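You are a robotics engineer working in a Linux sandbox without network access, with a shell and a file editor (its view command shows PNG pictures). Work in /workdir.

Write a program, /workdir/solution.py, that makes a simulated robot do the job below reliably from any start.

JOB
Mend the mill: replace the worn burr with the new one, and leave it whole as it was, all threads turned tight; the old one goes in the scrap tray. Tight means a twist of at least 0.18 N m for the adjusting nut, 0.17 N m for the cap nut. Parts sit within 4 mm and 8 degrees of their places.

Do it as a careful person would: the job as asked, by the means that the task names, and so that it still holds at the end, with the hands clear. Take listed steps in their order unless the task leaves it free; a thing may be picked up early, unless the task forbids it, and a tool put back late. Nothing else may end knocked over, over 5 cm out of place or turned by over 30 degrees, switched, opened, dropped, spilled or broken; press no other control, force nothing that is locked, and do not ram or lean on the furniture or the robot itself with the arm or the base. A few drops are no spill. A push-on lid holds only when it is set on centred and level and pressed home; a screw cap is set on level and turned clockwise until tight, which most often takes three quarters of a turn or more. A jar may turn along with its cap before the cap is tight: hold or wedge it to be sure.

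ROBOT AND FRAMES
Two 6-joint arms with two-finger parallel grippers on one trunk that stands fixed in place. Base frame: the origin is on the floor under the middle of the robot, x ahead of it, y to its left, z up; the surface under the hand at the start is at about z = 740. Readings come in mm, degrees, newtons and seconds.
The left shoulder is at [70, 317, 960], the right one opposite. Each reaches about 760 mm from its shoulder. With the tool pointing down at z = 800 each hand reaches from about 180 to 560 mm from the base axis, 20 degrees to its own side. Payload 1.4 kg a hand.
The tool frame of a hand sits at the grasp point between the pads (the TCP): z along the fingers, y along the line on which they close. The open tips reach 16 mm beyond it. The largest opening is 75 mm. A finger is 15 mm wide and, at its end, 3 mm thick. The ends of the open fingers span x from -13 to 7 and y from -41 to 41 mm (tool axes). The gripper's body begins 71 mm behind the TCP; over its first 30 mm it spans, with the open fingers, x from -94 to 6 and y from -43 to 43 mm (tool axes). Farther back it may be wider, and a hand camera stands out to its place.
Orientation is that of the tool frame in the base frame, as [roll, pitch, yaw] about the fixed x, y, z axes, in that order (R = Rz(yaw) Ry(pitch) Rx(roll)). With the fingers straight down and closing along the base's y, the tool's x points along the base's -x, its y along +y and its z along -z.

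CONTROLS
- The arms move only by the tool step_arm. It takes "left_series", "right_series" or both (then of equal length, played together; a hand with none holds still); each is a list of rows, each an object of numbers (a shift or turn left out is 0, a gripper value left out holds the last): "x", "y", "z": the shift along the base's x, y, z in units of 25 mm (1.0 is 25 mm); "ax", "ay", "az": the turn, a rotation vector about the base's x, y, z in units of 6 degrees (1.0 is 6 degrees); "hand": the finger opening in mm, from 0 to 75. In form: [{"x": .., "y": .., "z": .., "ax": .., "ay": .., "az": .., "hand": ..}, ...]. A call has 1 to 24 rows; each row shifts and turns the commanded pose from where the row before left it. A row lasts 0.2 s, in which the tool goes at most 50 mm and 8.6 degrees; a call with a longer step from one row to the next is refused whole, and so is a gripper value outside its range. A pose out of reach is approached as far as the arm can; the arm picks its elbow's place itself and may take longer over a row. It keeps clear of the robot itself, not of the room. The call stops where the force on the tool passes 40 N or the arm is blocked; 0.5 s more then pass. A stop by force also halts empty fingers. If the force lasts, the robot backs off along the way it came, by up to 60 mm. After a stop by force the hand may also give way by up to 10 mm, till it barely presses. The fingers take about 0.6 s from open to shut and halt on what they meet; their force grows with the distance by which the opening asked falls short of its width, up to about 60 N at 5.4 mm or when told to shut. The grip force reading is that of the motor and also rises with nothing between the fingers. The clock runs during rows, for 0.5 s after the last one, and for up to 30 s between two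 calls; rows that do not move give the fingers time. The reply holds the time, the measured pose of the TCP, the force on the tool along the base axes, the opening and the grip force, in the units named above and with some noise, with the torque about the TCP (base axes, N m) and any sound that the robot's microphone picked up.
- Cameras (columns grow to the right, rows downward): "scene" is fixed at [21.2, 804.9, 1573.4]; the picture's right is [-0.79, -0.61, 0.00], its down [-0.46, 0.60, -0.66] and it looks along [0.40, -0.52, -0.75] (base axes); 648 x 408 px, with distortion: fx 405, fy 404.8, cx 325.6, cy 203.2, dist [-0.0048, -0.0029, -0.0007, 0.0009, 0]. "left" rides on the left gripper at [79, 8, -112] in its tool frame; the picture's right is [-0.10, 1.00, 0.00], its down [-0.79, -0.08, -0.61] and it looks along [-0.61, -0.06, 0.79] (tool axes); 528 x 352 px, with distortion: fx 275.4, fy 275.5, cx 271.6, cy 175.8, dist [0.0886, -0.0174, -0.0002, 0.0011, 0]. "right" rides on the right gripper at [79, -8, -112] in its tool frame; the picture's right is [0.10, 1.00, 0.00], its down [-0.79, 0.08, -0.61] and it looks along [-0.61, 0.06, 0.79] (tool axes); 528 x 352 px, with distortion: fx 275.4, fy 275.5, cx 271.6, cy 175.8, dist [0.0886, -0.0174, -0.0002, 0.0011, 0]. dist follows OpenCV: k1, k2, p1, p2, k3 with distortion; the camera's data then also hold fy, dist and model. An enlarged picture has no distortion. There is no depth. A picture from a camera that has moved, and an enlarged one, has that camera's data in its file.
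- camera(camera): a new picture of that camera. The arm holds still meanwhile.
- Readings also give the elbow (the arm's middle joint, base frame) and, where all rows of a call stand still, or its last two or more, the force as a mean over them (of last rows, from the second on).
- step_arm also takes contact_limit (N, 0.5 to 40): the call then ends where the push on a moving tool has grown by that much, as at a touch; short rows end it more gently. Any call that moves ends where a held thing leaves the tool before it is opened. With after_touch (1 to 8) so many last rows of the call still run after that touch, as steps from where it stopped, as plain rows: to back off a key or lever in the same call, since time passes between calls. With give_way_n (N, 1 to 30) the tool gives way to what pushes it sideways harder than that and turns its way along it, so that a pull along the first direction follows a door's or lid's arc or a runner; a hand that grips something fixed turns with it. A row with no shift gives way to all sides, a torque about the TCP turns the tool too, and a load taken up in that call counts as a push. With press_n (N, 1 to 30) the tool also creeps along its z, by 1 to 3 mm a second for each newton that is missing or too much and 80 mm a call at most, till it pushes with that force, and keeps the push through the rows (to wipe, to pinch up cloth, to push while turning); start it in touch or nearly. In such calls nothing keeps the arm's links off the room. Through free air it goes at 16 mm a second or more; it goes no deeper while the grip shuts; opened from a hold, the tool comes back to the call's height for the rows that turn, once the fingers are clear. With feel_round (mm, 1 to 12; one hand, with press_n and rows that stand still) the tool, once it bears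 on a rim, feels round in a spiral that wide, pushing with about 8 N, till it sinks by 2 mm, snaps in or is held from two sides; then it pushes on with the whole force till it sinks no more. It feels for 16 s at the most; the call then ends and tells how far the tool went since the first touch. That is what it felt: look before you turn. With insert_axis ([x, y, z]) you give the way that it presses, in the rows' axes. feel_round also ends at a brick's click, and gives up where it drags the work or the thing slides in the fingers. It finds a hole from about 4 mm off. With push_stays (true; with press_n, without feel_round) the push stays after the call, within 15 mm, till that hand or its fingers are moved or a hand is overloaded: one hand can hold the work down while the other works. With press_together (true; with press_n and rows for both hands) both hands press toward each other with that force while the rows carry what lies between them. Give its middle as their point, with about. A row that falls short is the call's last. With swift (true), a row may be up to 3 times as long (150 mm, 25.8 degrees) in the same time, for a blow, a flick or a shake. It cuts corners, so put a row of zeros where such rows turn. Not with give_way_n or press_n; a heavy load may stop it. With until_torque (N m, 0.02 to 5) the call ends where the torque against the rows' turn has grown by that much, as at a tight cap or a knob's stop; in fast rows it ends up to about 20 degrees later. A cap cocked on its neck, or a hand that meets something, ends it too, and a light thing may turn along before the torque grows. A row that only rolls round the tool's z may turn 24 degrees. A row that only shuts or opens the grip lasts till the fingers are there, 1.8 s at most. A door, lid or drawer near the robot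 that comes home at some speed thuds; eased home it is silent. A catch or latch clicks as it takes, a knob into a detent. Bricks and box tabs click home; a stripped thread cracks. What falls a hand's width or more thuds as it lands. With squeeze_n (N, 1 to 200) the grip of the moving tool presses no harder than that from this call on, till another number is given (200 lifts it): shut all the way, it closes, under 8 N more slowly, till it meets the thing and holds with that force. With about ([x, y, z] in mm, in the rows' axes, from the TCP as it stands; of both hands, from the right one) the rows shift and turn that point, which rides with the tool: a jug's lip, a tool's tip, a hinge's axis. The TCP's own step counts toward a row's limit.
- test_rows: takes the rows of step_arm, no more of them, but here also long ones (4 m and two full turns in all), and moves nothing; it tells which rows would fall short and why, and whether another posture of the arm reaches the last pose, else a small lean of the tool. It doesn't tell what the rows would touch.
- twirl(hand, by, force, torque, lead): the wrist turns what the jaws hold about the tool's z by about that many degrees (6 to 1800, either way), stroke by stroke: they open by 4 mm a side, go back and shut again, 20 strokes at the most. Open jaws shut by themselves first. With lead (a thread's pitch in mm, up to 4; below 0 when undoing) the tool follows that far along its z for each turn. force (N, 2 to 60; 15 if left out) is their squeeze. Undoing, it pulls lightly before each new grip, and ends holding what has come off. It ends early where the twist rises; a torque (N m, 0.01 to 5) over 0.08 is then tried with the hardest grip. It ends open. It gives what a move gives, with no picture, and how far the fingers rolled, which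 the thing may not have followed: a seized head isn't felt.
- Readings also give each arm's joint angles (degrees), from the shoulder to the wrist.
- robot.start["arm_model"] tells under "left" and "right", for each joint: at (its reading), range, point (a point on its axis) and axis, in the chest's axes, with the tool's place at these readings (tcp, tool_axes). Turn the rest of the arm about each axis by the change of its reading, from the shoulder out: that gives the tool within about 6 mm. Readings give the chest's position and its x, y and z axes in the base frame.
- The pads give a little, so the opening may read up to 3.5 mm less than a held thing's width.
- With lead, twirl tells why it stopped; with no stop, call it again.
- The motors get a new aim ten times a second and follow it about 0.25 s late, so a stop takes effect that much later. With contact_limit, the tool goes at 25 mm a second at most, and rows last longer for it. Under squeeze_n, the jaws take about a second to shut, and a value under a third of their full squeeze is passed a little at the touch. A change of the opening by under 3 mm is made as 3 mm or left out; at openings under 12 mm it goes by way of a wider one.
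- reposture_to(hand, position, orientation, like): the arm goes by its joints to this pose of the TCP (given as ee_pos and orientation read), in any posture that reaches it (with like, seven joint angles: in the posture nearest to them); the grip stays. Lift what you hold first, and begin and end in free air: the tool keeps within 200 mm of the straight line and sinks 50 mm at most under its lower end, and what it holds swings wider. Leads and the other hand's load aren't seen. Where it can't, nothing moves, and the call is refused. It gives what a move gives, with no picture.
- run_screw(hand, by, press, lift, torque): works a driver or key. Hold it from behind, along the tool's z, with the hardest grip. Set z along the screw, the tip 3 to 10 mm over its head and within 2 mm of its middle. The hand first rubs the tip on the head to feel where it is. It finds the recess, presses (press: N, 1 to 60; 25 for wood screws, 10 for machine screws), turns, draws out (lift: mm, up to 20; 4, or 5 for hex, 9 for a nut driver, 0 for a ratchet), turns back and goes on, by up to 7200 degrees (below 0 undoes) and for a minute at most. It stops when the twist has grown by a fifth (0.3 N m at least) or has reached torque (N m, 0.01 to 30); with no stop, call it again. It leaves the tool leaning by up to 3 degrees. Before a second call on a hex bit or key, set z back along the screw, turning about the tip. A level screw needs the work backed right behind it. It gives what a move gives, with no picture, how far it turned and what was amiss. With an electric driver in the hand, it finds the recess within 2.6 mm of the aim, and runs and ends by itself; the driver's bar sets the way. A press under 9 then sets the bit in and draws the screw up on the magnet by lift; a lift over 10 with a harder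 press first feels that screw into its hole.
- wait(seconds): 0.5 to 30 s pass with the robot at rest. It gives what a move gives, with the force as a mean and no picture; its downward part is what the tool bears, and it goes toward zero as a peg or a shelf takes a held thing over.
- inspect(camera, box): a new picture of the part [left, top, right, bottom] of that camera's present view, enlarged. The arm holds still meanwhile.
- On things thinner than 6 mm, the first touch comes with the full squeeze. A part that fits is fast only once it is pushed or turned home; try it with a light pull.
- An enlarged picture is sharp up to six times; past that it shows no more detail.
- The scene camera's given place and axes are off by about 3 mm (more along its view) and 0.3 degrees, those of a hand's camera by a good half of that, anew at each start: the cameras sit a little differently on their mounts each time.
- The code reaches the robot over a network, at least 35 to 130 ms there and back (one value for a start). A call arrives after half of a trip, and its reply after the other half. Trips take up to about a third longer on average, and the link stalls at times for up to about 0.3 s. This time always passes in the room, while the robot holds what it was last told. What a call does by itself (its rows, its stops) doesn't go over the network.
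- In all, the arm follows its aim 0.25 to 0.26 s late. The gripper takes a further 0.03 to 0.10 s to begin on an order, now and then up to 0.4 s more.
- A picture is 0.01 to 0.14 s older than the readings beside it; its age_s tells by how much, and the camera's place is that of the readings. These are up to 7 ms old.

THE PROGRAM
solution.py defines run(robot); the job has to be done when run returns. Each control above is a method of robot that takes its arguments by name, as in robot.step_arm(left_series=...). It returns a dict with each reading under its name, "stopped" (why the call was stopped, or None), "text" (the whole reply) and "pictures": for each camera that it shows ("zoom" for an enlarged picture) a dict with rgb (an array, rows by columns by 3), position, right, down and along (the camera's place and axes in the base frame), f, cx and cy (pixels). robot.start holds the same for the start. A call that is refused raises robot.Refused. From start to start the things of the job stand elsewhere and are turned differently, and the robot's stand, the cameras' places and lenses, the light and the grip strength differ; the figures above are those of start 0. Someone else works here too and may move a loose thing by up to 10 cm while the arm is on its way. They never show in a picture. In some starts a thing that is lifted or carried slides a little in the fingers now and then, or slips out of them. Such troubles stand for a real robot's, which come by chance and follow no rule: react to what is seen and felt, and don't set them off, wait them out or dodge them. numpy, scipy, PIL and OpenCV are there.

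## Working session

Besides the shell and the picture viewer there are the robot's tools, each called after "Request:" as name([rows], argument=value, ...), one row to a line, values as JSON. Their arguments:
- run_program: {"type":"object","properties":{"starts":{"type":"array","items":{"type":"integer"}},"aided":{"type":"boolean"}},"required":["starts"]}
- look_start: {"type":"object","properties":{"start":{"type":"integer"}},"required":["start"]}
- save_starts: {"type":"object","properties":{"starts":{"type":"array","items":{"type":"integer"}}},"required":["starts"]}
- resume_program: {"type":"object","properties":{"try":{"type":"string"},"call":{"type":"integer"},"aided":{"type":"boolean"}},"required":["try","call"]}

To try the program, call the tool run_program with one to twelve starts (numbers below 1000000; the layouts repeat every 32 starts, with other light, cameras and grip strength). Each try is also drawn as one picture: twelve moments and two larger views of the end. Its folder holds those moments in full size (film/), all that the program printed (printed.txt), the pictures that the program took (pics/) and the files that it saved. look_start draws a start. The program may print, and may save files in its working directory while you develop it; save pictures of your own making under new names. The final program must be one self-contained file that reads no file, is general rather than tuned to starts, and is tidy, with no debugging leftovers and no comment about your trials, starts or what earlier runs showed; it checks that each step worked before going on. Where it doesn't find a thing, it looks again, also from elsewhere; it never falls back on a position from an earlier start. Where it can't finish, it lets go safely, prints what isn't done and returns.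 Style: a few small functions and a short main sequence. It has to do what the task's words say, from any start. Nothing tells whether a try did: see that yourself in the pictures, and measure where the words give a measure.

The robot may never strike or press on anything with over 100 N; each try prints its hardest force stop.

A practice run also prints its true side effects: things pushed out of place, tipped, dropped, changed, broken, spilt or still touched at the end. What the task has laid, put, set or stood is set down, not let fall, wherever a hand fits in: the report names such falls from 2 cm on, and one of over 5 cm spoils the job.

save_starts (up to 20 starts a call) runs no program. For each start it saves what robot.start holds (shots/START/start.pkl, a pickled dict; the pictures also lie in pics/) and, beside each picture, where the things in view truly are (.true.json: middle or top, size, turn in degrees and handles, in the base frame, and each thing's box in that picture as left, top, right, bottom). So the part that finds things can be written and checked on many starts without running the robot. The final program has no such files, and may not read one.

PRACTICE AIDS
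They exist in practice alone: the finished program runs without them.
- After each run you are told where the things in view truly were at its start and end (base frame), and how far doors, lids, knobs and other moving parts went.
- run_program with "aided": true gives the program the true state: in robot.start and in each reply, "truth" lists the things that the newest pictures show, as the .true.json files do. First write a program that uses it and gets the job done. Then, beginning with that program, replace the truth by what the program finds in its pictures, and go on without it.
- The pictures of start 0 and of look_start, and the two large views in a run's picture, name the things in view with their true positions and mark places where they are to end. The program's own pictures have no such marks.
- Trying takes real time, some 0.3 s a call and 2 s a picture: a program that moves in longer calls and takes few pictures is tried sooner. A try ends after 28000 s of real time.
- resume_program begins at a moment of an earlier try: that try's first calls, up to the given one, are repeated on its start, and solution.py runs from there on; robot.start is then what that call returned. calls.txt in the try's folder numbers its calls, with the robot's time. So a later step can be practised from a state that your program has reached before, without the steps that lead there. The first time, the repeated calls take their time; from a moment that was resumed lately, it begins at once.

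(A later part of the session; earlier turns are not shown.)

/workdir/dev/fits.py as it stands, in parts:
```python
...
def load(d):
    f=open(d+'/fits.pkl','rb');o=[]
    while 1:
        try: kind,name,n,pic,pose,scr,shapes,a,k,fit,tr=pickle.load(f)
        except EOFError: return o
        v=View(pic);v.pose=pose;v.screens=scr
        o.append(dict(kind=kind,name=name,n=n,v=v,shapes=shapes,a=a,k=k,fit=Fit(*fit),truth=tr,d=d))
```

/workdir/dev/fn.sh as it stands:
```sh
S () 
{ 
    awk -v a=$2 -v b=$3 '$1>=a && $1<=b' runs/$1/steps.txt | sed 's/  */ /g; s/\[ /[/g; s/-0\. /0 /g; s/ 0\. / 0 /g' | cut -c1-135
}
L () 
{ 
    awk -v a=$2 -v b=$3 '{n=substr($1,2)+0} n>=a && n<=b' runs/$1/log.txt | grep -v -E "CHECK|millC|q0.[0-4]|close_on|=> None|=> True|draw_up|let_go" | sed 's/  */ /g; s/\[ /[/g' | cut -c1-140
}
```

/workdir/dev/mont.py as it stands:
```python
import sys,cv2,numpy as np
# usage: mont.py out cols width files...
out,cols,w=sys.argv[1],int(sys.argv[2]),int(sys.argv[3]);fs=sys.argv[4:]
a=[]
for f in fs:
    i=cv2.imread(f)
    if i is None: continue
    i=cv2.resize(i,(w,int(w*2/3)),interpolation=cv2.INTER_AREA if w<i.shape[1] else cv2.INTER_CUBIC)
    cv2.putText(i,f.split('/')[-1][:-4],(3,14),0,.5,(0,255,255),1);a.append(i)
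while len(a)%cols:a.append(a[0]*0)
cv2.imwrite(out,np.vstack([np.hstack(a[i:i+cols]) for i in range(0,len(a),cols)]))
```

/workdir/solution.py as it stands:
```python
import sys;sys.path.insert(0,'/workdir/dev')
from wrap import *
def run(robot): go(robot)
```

```bash
cd /workdir; cat > dev/tr.py <<'EOF'
import sys,pickle;sys.path.insert(0,'/workdir/dev')
import core
def gen(run):
    f=open(f'/workdir/runs/{run}/fits.pkl','rb')
    while True:
        try: yield pickle.load(f)
        except EOFError: return
if __name__=='__main__':
    run,a,b=sys.argv[1],int(sys.argv[2]),int(sys.argv[3]);last=None
    for kind,nm,n,pic,pose,screens,shapes,aa,kw,f,truth in gen(run):
        if a<=n<=b:
            s=[(truth[k].get('centre'),truth[k]['yaw'],truth[k].get('tilt')) for k in sys.argv[4:] if k in truth]
            if s!=last: print(n,nm,s)
            last=s
EOF
python3 dev/tr.py 037_start103 480 550 "coffee mill" "adjusting nut"; cd runs/037_start103; python3 ../../dev/mont.py /tmp/m.png 3 520 v0508* v0512* v0515* v0516* v0529*; . ../../dev/fn.sh; cd ../..; S 037_start103 497 516;  S 037_start103 524 532
```

```text
508 mill [([369.0, 86.0, 822.0], -86.0, 0), ([369.0, 86.0, 867.0], 42.0, 0)]
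529 nut [([362.0, 82.0, 822.0], -47.0, 0), ([363.0, 84.0, 925.0], 83.0, 0)]
533 nut [([362.0, 82.0, 822.0], -47.0, 0), ([373.0, 487.0, 787.0], 82.0, 1)]
544 nut [([362.0, 82.0, 822.0], -47.0, 0), ([373.0, 485.0, 745.0], 82.0, 0)]
497 718 l 3 [0 0 6. 0 0 0.] -> [366. 75.2 885.6] [-177.2 15.7 -163.7] [-0.4 1.1 -1.2] [0. 0 -0.04] 30.9
498 719 l 2 [-0.1 0.1 6. -0.2 -0.3 -0.1] -> [366.9 74.6 891.6] [-176.7 16. -163.6] [1.7 -1.6 -0.3] [-0.06 0.01 -0.01] 30.9
499 720 l 3 [-0.1 0.1 6. 0.2 0.1 0 ] -> [365.3 75.7 895. ] [-176.9 15.9 -163.7] [-0.8 0.9 -1.4] [-0.04 0 0. ] 30.9
500 722 l 4 [0.2 0 10. 0 0 0 ] -> [365.6 76.2 905.7] [-177. 15.7 -163.6] [-1.8 1.4 -1.8] [-0.01 -0.07 -0.01] 30.9
501 724 l 4 [0.1 -0.2 10. 0 -0.2 -0.1] -> [366.7 76.5 917.9] [-176.9 16.2 -163.4] [-0.2 0.2 0.3] [0.08 -0.05 0.03] 5.7
503 726 l 1 [0. 0 0. 0 0. 0.] -> [366.7 76.4 918. ] [-176.9 16.2 -163.4] [-0.3 0.8 0.3] [0.02 -0.01 -0.03] 45.8
504 727 l 2 [-0.1 0.1 19.9 0 0 0 ] -> [366.4 76.7 934. ] [-177.3 16. -163.6] [-1.2 1.8 -2.5] [-0.02 -0.04 0.02] 45.8
505 728 l 2 [-0.1 0.1 45.2 0 0 0 ] -> [366.5 76.9 980. ] [-177.3 16. -163.5] [-3.5 1.8 -3. ] [-0.04 -0.03 0.01] 45.8
506 730 l 8 [-58.3 41.3 -1. 1.1 -2.2 -49.9] -> [309.4 117. 981.9] [-178.5 18.3 146.5] [1.5 -1.6 1.2] [0.07 0.02 0.08] 74.6
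507 731 l 1 [-1.2 1.3 -2.9 0.4 0.2 -0.2] -> [307.9 118.8 979.3] [-178.7 17.9 146.1] [1.9 -1.4 1.7] [0.08 0.01 0.03] 74.6
509 734 l 1 [0. 0 0 0 0 0.] -> [307.9 118.9 979.2] [-178.7 17.9 146.1] [1.3 -1.1 -0.3] [0.05 0 0.04] 74.6
510 735 l 3 [56.6 -41.7 1. -2.9 -3.8 20.1] -> [362.2 80.1 980.3] [-177.3 22.5 166.6] [-2.1 0.8 -0.8] [0.02 -0.11 0.03] 45.5
511 736 l 2 [2.4 -3. -38.8 0.2 0 0.1] -> [366.1 74.5 943.7] [-177.2 22.8 166.5] [3.8 -1.6 2.7] [-0.02 0.09 -0.01] 45.8
513 737 l 3 [-1.9 2.3 -40.1 0.4 0.2 0.2] -> [364.4 76.8 903.8] [-177.4 22.3 166.8] [-4.2 3.2 -0.3] [-0.05 -0.04 0.04] 45.8
514 738 l 4 [-0.1 -0.3 -20. 0 -0.2 -0.1] -> [365.6 76.5 884.1] [-177.7 22.5 166.7] [3.8 -2.2 1.7] [0.07 0.06 0.01] 45.8
524 752 l 4 [-0.4 0.1 10. -0.1 0.4 0 ] -> [363. 73.8 903.4] [-177.1 19.2 -144.4] [-0.5 0.2 -1.9] [0. -0.03 0.02] 30.4
525 753 l 4 [-0.3 -0.1 10. -0.1 0.1 -0.1] -> [362.6 74. 913.5] [-177.1 19.2 -144.4] [0.1 0 -1.2] [-0.03 -0.01 0.01] 30.4
526 755 l 4 [-0.1 0 10. -0.1 0.1 -0.1] -> [363.3 73.8 923.8] [-177.3 19.1 -144.5] [-0.5 -0.6 -1.3] [-0.02 -0.03 -0.03] 30.4
527 756 l 4 [-0.6 -0.1 10. -0.2 -0.1 -0.1] -> [362.8 74.4 933.9] [-177. 19.1 -144.5] [-0.6 0.1 -2.4] [-0.01 -0.07 0.02] 30.4
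528 757 l 1 [-0.9 -0.9 4.4 0.1 0.1 0 ] -> [361.9 74.4 938.7] [-177. 19.1 -144.6] [0.1 0.1 -1.9] [-0.02 -0.03 0.01] 30.4
530 758 l 2 [-0.1 0.1 40.2 0 0 0 ] -> [361.9 74. 978.8] [-177. 19.1 -144.6] [-4.2 4.2 -3.3] [-0.02 -0.05 -0.02] 30.4
531 761 l 11 [8.6 421.3 1.4 3.3 -1.1 -0.4] -> [370.6 492.4 985.3] [-178.5 22. -145.4] [-2.9 -1.9 -2.9] [0.02 -0.06 0.08] 30.4
532 763 l 8 [0.6 3.4 -184.2 0.5 0.4 -0.1] -> [372.3 497.3 802.7] [-178.9 21.8 -145.8] [0.7 -0.2 1.1] [-0.05 0.08 0.01] 30.4
```

View /tmp/m.png

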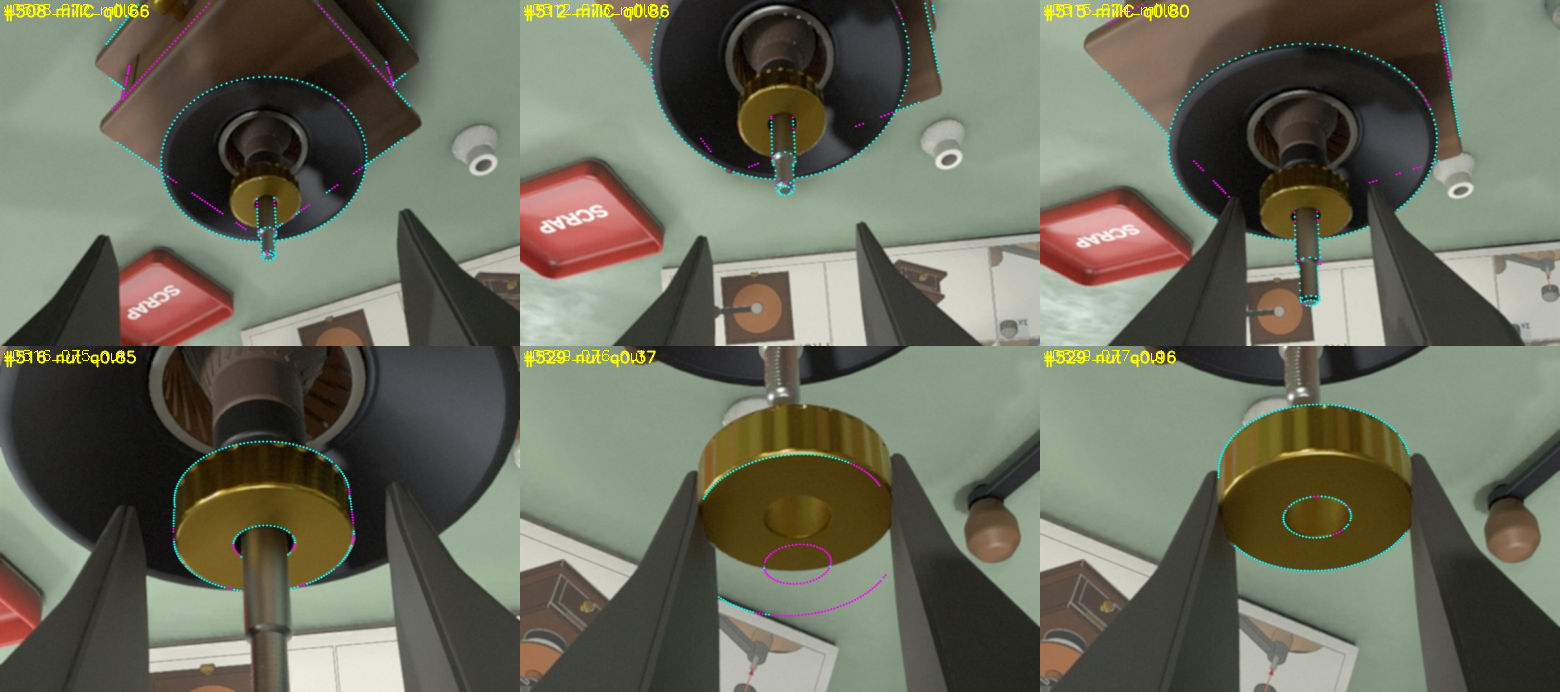

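```bash
cd /workdir; ls; ls dev; wc -l dev/core.py; cat /tmp/edlib.py; cat dev/mk.sh dev/dv.sh
```

```text
dev
pics
runs
shots
solution.py
start0
__pycache__
basic.py
bundle.py
bundle2.py
core.py
core_030.py
core_033.py
core_old.py
dv.sh
exp.py
fits.py
fn.sh
harness.py
kin.py
lay.py
lg.sh
mk.sh
mont.py
rect.py
stats.py
sv.py
tools.py
tr.py
vis.py
vis2.py
wrap.py
1298 dev/core.py
p='/workdir/dev/core.py';s=open(p).read()
def rep(a,b,n=1):
    global s
    assert s.count(a)==n,(s.count(a),a)
    s=s.replace(a,b)
def between(a,b,new):
    global s
    i=s.index(a);j=s.index(b,i) if b else len(s);s=s[:i]+new+s[j:]
def done():
    compile(s,p,'exec');open(p,'w').write(s)
#!/bin/bash
# builds the self-contained solution from the draft
grep -v -E "^\s+self\.(last|maha) = " /workdir/dev/core.py > /workdir/solution.py; python3 -m pyflakes /workdir/solution.py 2>/dev/null; python3 -c "import ast;ast.parse(open('/workdir/solution.py').read())"; wc -l /workdir/solution.py
#!/bin/bash
printf "import sys;sys.path.insert(0,'/workdir/dev')\nfrom wrap import *\ndef run(robot): go(robot)\n" > /workdir/solution.py
```

```bash
cd /workdir; sed -n 1,480p dev/core.py
```

```text
"""Replaces the worn burr of a coffee mill."""
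from collections import namedtuple
from itertools import product

import cv2
import numpy as np
from numpy.linalg import inv, norm
from scipy.spatial import cKDTree
from scipy.spatial.transform import Rotation

UP = np.array([0, 0, 1.0])
TABLE = 740.0
GRID = np.stack(np.meshgrid(np.arange(120, 800, 4), np.arange(-700, 760, 4), TABLE), -1)[:, :, 0]  # places on the table
PINCH = np.array([-0.5, 0, 12])  # where the fingertips take a part, in the tool frame
PLAY = 0.2  # degrees by which a joint's error changes from one pose to another
EYE = np.array([79, 7.6, -112.7])  # the left hand's camera, in the tool frame


class Trouble(Exception):
    """The job cannot go on."""


class Setback(Trouble):
    """A step did not work out, and is worth another go."""


# ---------------------------------------------------------------- geometry

def turn(vector):
    return cv2.Rodrigues(np.radians(np.array(vector, float)))[0]


def turn_of(R):
    return np.degrees(Rotation.from_matrix(R).as_rotvec())


def frame(place=(0, 0, 0), R=np.eye(3)):
    T = np.eye(4)
    T[:3, :3], T[:3, 3] = R, place
    return T


def apply(T, points):
    return np.asarray(points, float) @ T[:3, :3].T + T[:3, 3]


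def unit(v):
    return v / np.maximum(norm(v, axis=-1, keepdims=True), 1e-9)


def difference(A, B):
    """The shift and the turn that take pose B to pose A."""
    return np.r_[A[:3, 3] - B[:3, 3], turn_of(A[:3, :3] @ B[:3, :3].T)]


def raised(T, height):
    return frame(height * UP) @ T


def wrap(angle):
    return (angle + 180) % 360 - 180


def yaw_of(T):
    return np.degrees(np.arctan2(T[1, 0], T[0, 0]))


def upright(place, yaw):
    return frame(place, turn(yaw * UP))


def turned(T, by, about):
    """The pose turned round the vertical through a point."""
    return upright(about, by) @ frame(-about) @ T


def between(A, B, count):
    """Poses of the hand that take its fingertips straight from A to B."""
    start = A @ frame(PINCH)
    return [frame(start[:3, 3] + w[:3], turn(w[3:]) @ start[:3, :3]) @ frame(-PINCH)
            for w in np.linspace(0, difference(B @ frame(PINCH), start), count + 1)[1:]]


def pinch(point, heading, lean):
    """The hand's pose with its fingertips at a point, leaning ahead from straight down."""
    R = turn(heading * UP) @ turn([0, 180 - lean, 0])
    return frame(point - R @ PINCH, R)


def lean_of(hand):
    return np.degrees(np.arcsin(-hand[2, 0]))


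# ---------------------------------------------------------------- shapes

def line(a, b, gap):
    count = max(2, int(norm(b - a) / gap))
    return a + np.linspace(0.08, 0.92, count)[:, None] * (b - a), np.tile(unit(b - a), (count, 1))


class Lathe:
    """A turned body. Its section runs counter-clockwise through corners (radius, z, rounding);
    a corner given without a rounding shows no edge."""

    def __init__(self, *corners, at=(0, 0, 0)):
        self.at, self.corners = np.array(at, float), np.array([c[:2] for c in corners], float)
        self.foot = self.corners[:, 1].min()
        normals = unit(np.roll(self.corners, -1, 0) - self.corners)[:, ::-1] * [1, -1]
        self.rings, section = [], []
        for corner, before, after in zip(corners, np.roll(normals, 1, 0), normals):
            rounding = sum(corner[2:])
            centre = corner[:2] - rounding * (before + after) / (1 + before @ after)
            section += [centre + rounding * unit(n) for n in np.linspace(before, after, 5)]
            if corner[2:]:
                self.rings.append((centre, rounding, unit(before + after), unit(before + after) @ after))
        section = np.int32((np.array(section) - [0, self.foot]) * 10 + [0.5, 5.5])
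        solid = cv2.fillPoly(np.zeros(section.max(0)[::-1] + 5, np.uint8), [section], 1)
        self.solid = cv2.erode(solid, np.ones((5, 5))) > 0

    def holds(self, points):
        x, y, z = np.moveaxis(points - self.at, -1, 0)
        rows, columns = self.solid.shape
        return self.solid[np.int32(np.clip((z - self.foot) * 10 + 5.5, 0, rows - 1)),
                          np.int32(np.minimum(np.hypot(x, y) * 10 + 0.5, columns - 1))]

    def edges(self, eye, gap):
        eye = eye - self.at
        for (r, z), rounding, middle, spread in self.rings:
            a = np.linspace(0, 2 * np.pi, max(12, int(2 * np.pi * r / gap)), endpoint=False)
            out = np.c_[np.cos(a), np.sin(a), 0 * a]
            n = unit(np.c_[eye[2] - z + 0 * a, r - out @ eye])
            n *= np.sign(n @ middle)[:, None]
            rim = n @ middle > spread
            n[~rim] = middle
            points = self.at + out * (r + rounding * n[:, :1]) + UP * (z + rounding * n[:, 1:])
            shows = rim | (rounding < 0.7)
            yield points[shows], np.cross(UP, out)[shows]
        for (r0, z0), (r1, z1) in zip(self.corners, self.corners[1:]):
            if z1 - z0 >= 3:
                c = (r0 + (r1 - r0) / (z1 - z0) * (eye[2] - z0)) / np.hypot(*eye[:2])
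                for side in (1, -1) if abs(c) < 0.9 else ():
                    a = np.arctan2(eye[1], eye[0]) + side * np.arccos(c)
                    out = np.array([np.cos(a), np.sin(a), 0])
                    yield line(self.at + r0 * out + z0 * UP, self.at + r1 * out + z1 * UP, gap)


class Block:
    """A box with rounded edges."""

    def __init__(self, low, high, rounding):
        self.at, self.rounding = np.add(high, low) / 2, rounding
        self.half = np.subtract(high, low) / 2 - rounding

    def holds(self, points):
        return norm(np.maximum(np.abs(points - self.at) - self.half + 0.15, 0), axis=-1) <= self.rounding

    def edges(self, eye, gap):
        for k in np.flatnonzero(self.half > 8):
            along, u, v = np.roll(np.eye(3), -k, 0)
            for a, b in ((u, v), (u, -v), (-u, v), (-u, -v)):
                corner = self.at + (a + b) * self.half
                n = unit(np.cross(along, eye - corner))
                if (n @ a) * (n @ b) >= 0:
                    corner = corner + self.rounding * n * np.sign(n @ (a + b))
                    yield line(corner - along * self.half, corner + along * self.half, gap)


class Rim(Block):
    """The upper edge of a box that is open at the top."""

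    def holds(self, points):
        return super().holds(points) & (np.abs(points - self.at) > self.half - 4)[..., :2].any(-1)


class Gripper:
    """The fingers at some opening, as their own camera sees them; swollen by a margin in what they hide."""
    OUTLINE = np.array([(5.4, 16.1, -30), (5.4, 8, -11.4), (5.4, 3.1, 15.8), (5.4, 0.3, 15.8), (-8.1, 0.3, 15.8),
                        (-36.2, 0.3, -25)])

    def __init__(self, opening, margin=0.8):
        self.half, self.margin = opening / 2, margin

    def holds(self, points):
        x, y, z, m = points[..., 0], np.abs(points[..., 1]) - self.half, points[..., 2], self.margin
        thickness = np.interp(z, (-50, -11.4, 15.8), (26, 8, 3.1))
        finger = (z < 15.8 + m) & (x < 5.4 + m) & (x > 0.69 * z - 19 - m) & (y > -m) & (y < thickness + m)
        return finger | ((z < -55) & (x < 10))

    def edges(self, eye, gap):
        for side in (1, -1):
            path = (self.OUTLINE + [0, self.half, 0]) * [1, side, 1]
            yield from (line(a, b, gap) for a, b in zip(path, path[1:]))


class Placed:
    """Shapes at a pose. Unless shown, they only hide what lies behind them."""

    def __init__(self, shapes, pose, shown=False):
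        self.shapes, self.pose, self.shown = shapes, pose, shown

    def holds(self, points):
        local = apply(inv(self.pose), points)
        return np.any([shape.holds(local) for shape in self.shapes], 0)

    def edges(self, eye, gap):
        for shape in self.shapes if self.shown else ():
            for points, along in shape.edges(apply(inv(self.pose), eye), gap):
                yield apply(self.pose, points), along @ self.pose[:3, :3].T


class Thing:
    """Something to find or to handle. Its pose is that of the middle of its foot.

    radius, middle: its size and half its height;  period: the turn that leaves it alike;
    colour, dark: its patch, and whether that is darker than the table (None if that depends on the light);
    seat, mouth: the heights in the mill of its place, and of the start of its thread;
    hold, width, squeeze: how high, how wide and how hard it is pinched."""

    def __init__(self, name, shapes, radius, middle, colour='other', period=0, dark=None, seat=0, mouth=0, pitch=0,
                 hold=0, width=0, squeeze=30):
        self.name, self.shapes, self.radius, self.middle = name, shapes, radius, middle * UP
        self.colour, self.period, self.dark = colour, period, dark
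        self.seat, self.mouth, self.pitch = seat, mouth or seat, pitch
        self.hold, self.width, self.squeeze = hold * UP, width, squeeze
        lattice = np.mgrid[-100:101:4, -100:101:4, 1:166:4].reshape(3, -1).T
        self.solid = lattice[np.any([shape.holds(lattice) for shape in shapes], 0)]
        self.forms = [self]

    def may_lie(self, point, width, height, roll, yaw=0):
        """Adds a form in which it may come to rest after a fall: turned by yaw, then rolled over,
        with the point at which it is that wide so high above the table."""
        pose = frame(height * UP, turn([0, roll, 0])) @ upright((0, 0, 0), yaw) @ frame(np.negative(point))
        self.forms.append(Thing(f'fallen {self.name}', [Placed(self.shapes, pose, True)], self.radius, min(height, 12),
                                period=360 * (roll < 180), hold=max(height, 11), width=width, squeeze=self.squeeze))


MILL = Thing('mill', [
    Block((-68.1, -68.1, 1.3), (68.1, 68.1, 12.3), 0.6), Block((-53.5, -53.5, 5), (53.5, 53.5, 69), 1),
    Block((-59.9, -59.9, 67), (59.9, 59.9, 75.3), 2.5),
    Lathe((16, 76), (30, 76), (30, 92), (46, 107), (49.05, 107.2, 1), (49.05, 110, 1), (45, 110), (26, 93), (16, 93)),
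    Lathe((0, 110), (5, 110), (5, 123, 0), (4, 124), (4, 151, 0), (3, 152), (3, 164, 0), (2, 165, 0), (0, 165))],
    75, 60, 'brown', 90)
TRAY = Thing('scrap tray', [Rim((-65, -50, 19), (65, 50, 22), 1.4)], 48, 15, 'red', 180)
BURR = [Lathe((5.5, 0), (15, 0, 0.3), (15, 2.5), (9.3, 15.3), (9, 15.8), (9, 25.8, 1), (5.5, 25.8, 0))]
NEW = Thing('new burr', BURR, 15, 11, dark=False, seat=78, hold=22, width=18, squeeze=25)
WORN = Thing('worn burr', BURR, 15, 11, dark=True, seat=78, hold=22, width=18, squeeze=25)
SPACER = Thing('spacer', [Lathe((5.5, 0), (9, 0, 0.9), (9, 9, 0.9), (5.5, 9, 1))],
               10, 5, dark=True, seat=104, hold=6.3, width=18, squeeze=25)
NUT = Thing('adjusting nut', [Lathe((5.5, 0), (16.1, 0.4, 0), (16.1, 8.5), (16, 8.8), (16, 10, 0.8), (5.5, 10, 0))],
            16, 5, seat=113, mouth=122, pitch=1.5, hold=6.3, width=32)
COVER = Thing('cover', [Lathe((4.6, 0), (48, 0), (49, 1.3, 0), (22.05, 19.1, 0), (11.05, 19.1, 0), (11.05, 30.8, 0.9),
                              (4.6, 30.8, 0))], 45, 10, seat=110, hold=26, width=22)
CRANK = Thing('crank', [
    Lathe((4.5, 0), (10, 0, 0.8), (10, 12, 0.8), (4.5, 12, 0)), Block((8, -5.9, 6.7), (86, 5.9, 11), 0.8),
    Lathe((0, 6), (8.8, 6), (8.8, 11), (7.5, 12), (12.85, 24.3, 10), (12.85, 34.4, 10), (8.5, 40.8, 2), (0, 40.8), at=(86, 0, 0))],
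    12, 6, period=360, dark=True, seat=141, hold=7, width=20, squeeze=50)
CAP = Thing('cap nut', [Lathe((0, 12), (3.2, 12), (3.2, 1), (4.3, 0, 0), (12, 0.2, 0), (12, 13, 0), (9.05, 16.8, 0),
                              (4, 19.2, 0), (0, 19.5))], 13, 10, seat=153, mouth=159, pitch=1, hold=9.3, width=24)
TIP = 165  # the height of the shaft's end
KNOB = np.array([86, 0, 30])  # on the crank
SAG = frame(1.5 * UP, turn([0, 10, 0]))  # how the crank hangs on the shaft without the cap nut
for burr in (NEW, WORN):
    burr.may_lie(2 * UP, 30, 14.6, 104)
    burr.may_lie(2 * UP, 30, 23.8, 180)
SPACER.may_lie(4.5 * UP, 18, 9, 90)
NUT.may_lie(5 * UP, 32, 16.1, 90)
CAP.may_lie(7 * UP, 24, 12, 90)
CAP.may_lie(6 * UP, 24, 13.5, 180)
CRANK.may_lie(KNOB, 26, 12.9, 77, 90)
CRANK.may_lie(KNOB, 26, 12.9, 77, -90)


# ---------------------------------------------------------------- seeing

Fit = namedtuple('Fit', 'pose quality count change spread')


class View:
    """A picture and the pose of the camera that took it. Its screens are placed shapes that hide things."""

    def __init__(self, picture, correction=np.eye(4)):
        axes = Rotation.from_matrix(np.array([picture['right'], picture['down'], picture['along']]).T).as_matrix()
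        self.picture, self.screens = picture, []
        self.pose = correction @ frame(picture['position'], axes)
        self.rgb = cv2.GaussianBlur(picture['rgb'].astype(np.float32), (0, 0), 0.8)
        self.tone = self.rgb @ np.float32([[0.33, 2, -0.5], [0.33, -2, -0.5], [0.33, 0, 1]])
        self.size = np.array(self.rgb.shape[1::-1])

    def pixels(self, points):
        p, c = self.picture, apply(inv(self.pose), points)
        x, y = np.moveaxis(c[..., :2] / np.maximum(c[..., 2:], 1), -1, 0)
        k1, k2, p1, p2, _ = p.get('dist', np.zeros(5))
        r = np.minimum(x * x + y * y, 2)
        g = 1 + r * (k1 + r * k2)
        x, y = x * g + 2 * p1 * x * y + p2 * (r + 2 * x * x), y * g + p1 * (r + 2 * y * y) + 2 * p2 * x * y
        return np.stack([p['f'] * x + p['cx'], p.get('fy', p['f']) * y + p['cy']], -1)

    def shows(self, points, screens=()):
        pixels = self.pixels(points)
        seen = ((pixels > 3) & (pixels < self.size - 4)).all(-1)
        sight = (self.pose[:3, 3] - points[seen])[:, None]
        length = norm(sight, axis=-1, keepdims=True)
        steps = np.concatenate([np.geomspace(0.6, 150, 44)[:, None] / length, 1 - np.arange(90, 160, 4)[:, None] / length], 1)
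        rays = points[seen][:, None] + sight * np.clip(steps, 0.6 / length, 1)
        seen[seen] = ~Placed([*self.screens, *screens], np.eye(4)).holds(rays).any(-1)
        return seen

    def masks(self):
        """Where the picture shows the green table top, something else, the mill's brown and the tray's red."""
        red, green, blue = np.moveaxis(self.rgb / (self.rgb.sum(-1, keepdims=True) + 15), -1, 0)
        greenness = (2 * green - red - blue) * (green > red)
        bare = greenness > 0.72 * np.median(np.r_[0.1, greenness[greenness > 0.07]])
        tray = red - green > 0.25
        return {'bare': bare, 'other': ~bare & ~tray, 'brown': (red - green > 0.06) & (green > 0.22), 'red': tray}

    def is_dark(self, point):
        """Whether what shows at a point is darker than the table."""
        near = sample(self.tone, self.pixels(point + np.mgrid[-4:5:2, -4:5:2, :1].reshape(3, -1).T)[None])
        return np.median(near[..., 0]) < 0.8 * np.median(np.r_[0, self.tone[self.masks()['bare'], 0]])

    def blobs(self, colour, height, radius, known):
        """The places on the table that show a patch of that colour and size, beside the known points; the clearest first."""
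        centres, covered = GRID + height * UP, np.zeros(self.size[::-1], np.uint8)
        covered[tuple(np.int32(np.clip(self.pixels(known), 0, self.size - 1)).T[::-1])] = 1
        pixels, depth = self.pixels(centres), apply(inv(self.pose), centres)[..., 2:]
        mask = np.float32(self.masks()[colour] & (cv2.dilate(covered, np.ones((7, 7))) == 0))
        size = radius * self.picture['f'] / np.maximum(depth, 1)
        score = sum(weight * sample(mask, pixels + size * scale * np.array([np.cos(a), np.sin(a)])) / 12
                    for scale, weight in ((0.3, 0.4), (0.7, 0.6), (1.7, -1)) for a in np.radians(range(0, 360, 30)))
        score = cv2.blur(score * ((pixels > 0) & (pixels < self.size)).all(-1), (3, 3))
        places = []
        while score.max() > 0.35 and len(places) < 8:
            places.append(GRID.reshape(-1, 3)[score.argmax()])
            score[norm(GRID - places[-1], axis=-1) < 3 * radius] = 0
        return places

    def outline(self, shapes, T):
        """The edge points of the shapes that show at pose T, and the edges' normals in the picture."""
        eye = apply(inv(T), self.pose[:3, 3])
        edges = [edge for shape in shapes for edge in shape.edges(eye, 3.5 * norm(eye) / self.picture['f'])]
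        points, along = map(np.vstack, zip(*edges))
        seen = self.shows(apply(T, points), [Placed(shapes, T)])
        points, along = points[seen], along[seen]
        apart = np.unique(self.pixels(apply(T, points)) // 2.4, axis=0, return_index=True)[1]
        points, along = points[apart], along[apart]
        return points, unit(self.pixels(apply(T, points + 0.1 * along)) - self.pixels(apply(T, points)))[:, ::-1] * [1, -1]

    def nearest_edges(self, pixels, normals, span):
        """How far along each normal the picture has an edge, and how clear that edge is (0 to 1)."""
        d = np.arange(-span - 1, span + 1.1, 0.5)
        n = normals[:, None]
        at = pixels[:, None] + n * d[:, None]
        step = sum(sample(self.tone, at + 0.8 * n + beside) - sample(self.tone, at - 0.8 * n + beside)
                   for beside in np.multiply.outer((-1.5, 0, 1.5), n[..., ::-1] * [1, -1]))
        g = norm(step, axis=-1) / 3 / (sample(self.tone, at)[..., 0].mean(1, keepdims=True) + 25)
        peaks = (g[:, 1:-1] >= g[:, :-2]) & (g[:, 1:-1] > g[:, 2:])
        best = np.argmax(peaks * g[:, 1:-1] * np.exp(-(d[1:-1] / span) ** 2), 1) + 1
        a, b, c = (g[np.arange(len(g)), best + k] for k in (-1, 0, 1))
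        return d[best] + np.clip((a - c) / np.minimum(a - 2 * b + c, -1e-6), -2, 2) / 4, peaks.any(1) * b * b / (b * b + 0.01)

    def best_shift(self, pixels, normals, reach):
        """The shift, up to reach pixels, that lays the most outline points on edges that run their way."""
        stride = max(1, reach / 18)
        tone = cv2.GaussianBlur(self.tone, (0, 0), stride / 2)
        light = 80 * (cv2.blur(tone[..., 0], (7, 7))[..., None] + 25) / stride
        steps = np.arange(-reach, reach + 0.1, stride)
        shifts = np.stack(np.meshgrid(steps, steps), -1).reshape(-1, 2)
        gx, gy = (sample(cv2.Sobel(tone, -1, k, 1 - k, ksize=5) / light, pixels + shifts[:, None]) for k in (1, 0))
        nx, ny = normals[:, :1], normals[:, 1:]
        match = np.maximum(norm(gx * nx + gy * ny, axis=-1) - norm(gx * ny - gy * nx, axis=-1), 0)
        return shifts[np.argmax((match / (match + 0.08)).mean(1))]

    def fit(self, shapes, guess, spread, pivot=(0, 0, 0), reach=0, change=np.zeros(6)):
        """Moves the shapes from a guessed pose, up to reach mm off, onto the picture's edges.
        Spread is the guess's covariance: shifts and turns about the pivot, in the shapes' own axes."""
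        def pose(change):
            return guess @ frame(pivot + change[:3], turn(change[3:])) @ frame(np.negative(pivot))

        trust, reach = inv(spread), reach * self.picture['f'] / norm(apply(guess, pivot) - self.pose[:3, 3])
        for spans in ([0] * int(reach > 0), [20, 14] * int(len(shapes) > 3), [10, 8, 6], [4, 3, 2], [2, 1.5, 1.5]):
            points, normals = self.outline(shapes, pose(change))
            if len(points) < 15:
                return Fit(guess, 0, 0, np.zeros(6), spread)
            pixels = self.pixels(apply(pose(change), points))
            J = np.array([((self.pixels(apply(pose(change + e / 100), points)) - pixels) * normals).sum(1) * 100
                          for e in np.eye(6)]).T
            for span in spans:
                pixels = self.pixels(apply(pose(change), points))
                if span:
                    (offsets, clear), scale = self.nearest_edges(pixels, normals, span), max(0.5, span / 3)
                else:
                    offsets, clear, scale = normals @ self.best_shift(pixels, normals, reach), np.ones(len(J)), 2
                step = np.zeros(6)
                for width in scale * np.array([3, 1.5, 1, 1, 1]):
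                    weights = clear / (1 + ((offsets - J @ step) / width) ** 2) * min(1, 40 / len(J)) * 4
                    after = inv(J.T @ (weights[:, None] * J) + trust)
                    step = after @ (J.T @ (weights * offsets) - trust @ change)
                change = change + step
        on_edge = (clear > 0.25) & (np.abs(offsets - J @ step) < 1.2)
        self.last = dict(u=pixels, ok=on_edge)
        return Fit(pose(change), on_edge.mean(), on_edge.sum(), change, after)

    def recognise(self, shapes, guesses, spread, pivot, reach):
        """The best fit from several guesses."""
        best = max((self.fit(shapes, guess, spread, pivot, reach) for guess in guesses), key=merit)
        return max(best, self.fit(shapes, best.pose, spread, pivot), key=merit)

    def refine(self, shapes, guess, spread, pivot, reach):
        """The fit from one guess; if that is poor, the best from several starts around it."""
        best = self.fit(shapes, guess, spread, pivot, reach)
        for start in np.random.default_rng(0).multivariate_normal(np.zeros(6), spread, 5):
            if best.quality < 0.74 and best.count:
                best = max(best, self.fit(shapes, guess, spread, pivot, reach, start), key=merit)
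        return best


def merit(fit):
    return fit.quality * min(fit.count / 40, 1)


def sample(image, pixels):
    x, y = np.moveaxis(np.float32(pixels), -1, 0)
    return cv2.remap(image, x, y, cv2.INTER_LINEAR, borderMode=cv2.BORDER_REPLICATE)


def share(mask, pixels):
    return sample(np.float32(mask), pixels[None]).mean()


def give(shift, tilt, yaw=None):
    """A covariance of poses from their likely errors in mm and degrees."""
    return np.diag(np.square([*np.broadcast_to(shift, 3), tilt, tilt, tilt if yaw is None else yaw]))


# ---------------------------------------------------------------- the arm

def series(rows, opening=None):
    grip = {} if opening is None else {'hand': float(opening)}
    return [dict(zip(('x', 'y', 'z', 'ax', 'ay', 'az'), (row / np.repeat([25, 6], 3)).tolist()), **grip) for row in rows]


class Arm:
    """One arm. It learns from its camera how far its readings are off, and moves by true poses."""
    JOINTS = [0, 1, 3, 4, 5, 6]

    def __init__(self, robot, side):
        self.robot, self.side, self.sign = robot, side, 1 if side == 'left' else -1
        self.bias = np.zeros(3)
        self.note(robot.start)
        self.wide = View(robot.start['pictures'][side], inv(self.read))
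        eye = EYE * [1, self.sign, 1]
        self.bias, self.wide.pose[:3, 3] = self.read[:3, :3] @ (self.wide.pose[:3, 3] - eye), eye
        self.note(robot.start)
        model, chest = robot.start['arm_model'][side], np.array(robot.start['chest position'])
        self.zero, self.range, points, axes = (np.array(model[key])[self.JOINTS] for key in ('at', 'range', 'point', 'axis'))
        self.points, self.axes = points + chest, unit(axes)
        self.tool = frame(model['tcp'] + chest, Rotation.from_matrix(np.transpose(model['tool_axes'])).as_matrix())
        # The errors: joint offsets, joint play, and shifts of the base and of the tool.
        self.errors, self.spread = np.zeros(18), np.diag(np.square([3.0] * 6 + [PLAY] * 6 + [25, 25, 4, 4, 4, 4]))
        self.mount, self.calibrated = np.eye(4), False

    def __getitem__(self, name):
        return np.array(self.reading[f'{self.side}_{name}'])

    def note(self, reading):
        self.reading = reading
        self.read = frame(self['ee_pos'] + self.bias, Rotation.from_euler('xyz', self['orientation'], degrees=True).as_matrix())

    def chain(self, joints, errors):
        """The hand's pose at these joint readings, and how it shifts and turns with each joint."""
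        T, points, axes = frame(errors[12:15]), [], []
        for point, axis, angle in zip(self.points, self.axes, joints - self.zero + errors[:6] + errors[6:12]):
            points.append(apply(T, point))
            axes.append(T[:3, :3] @ axis)
            R = turn(axis * angle)
            T = T @ frame(point - R @ point, R)
        T = T @ self.tool @ frame(errors[15:])
        return T, np.c_[np.radians(np.cross(axes, T[:3, 3] - points)), axes].T

    def solve(self, pose, joints, errors):
```

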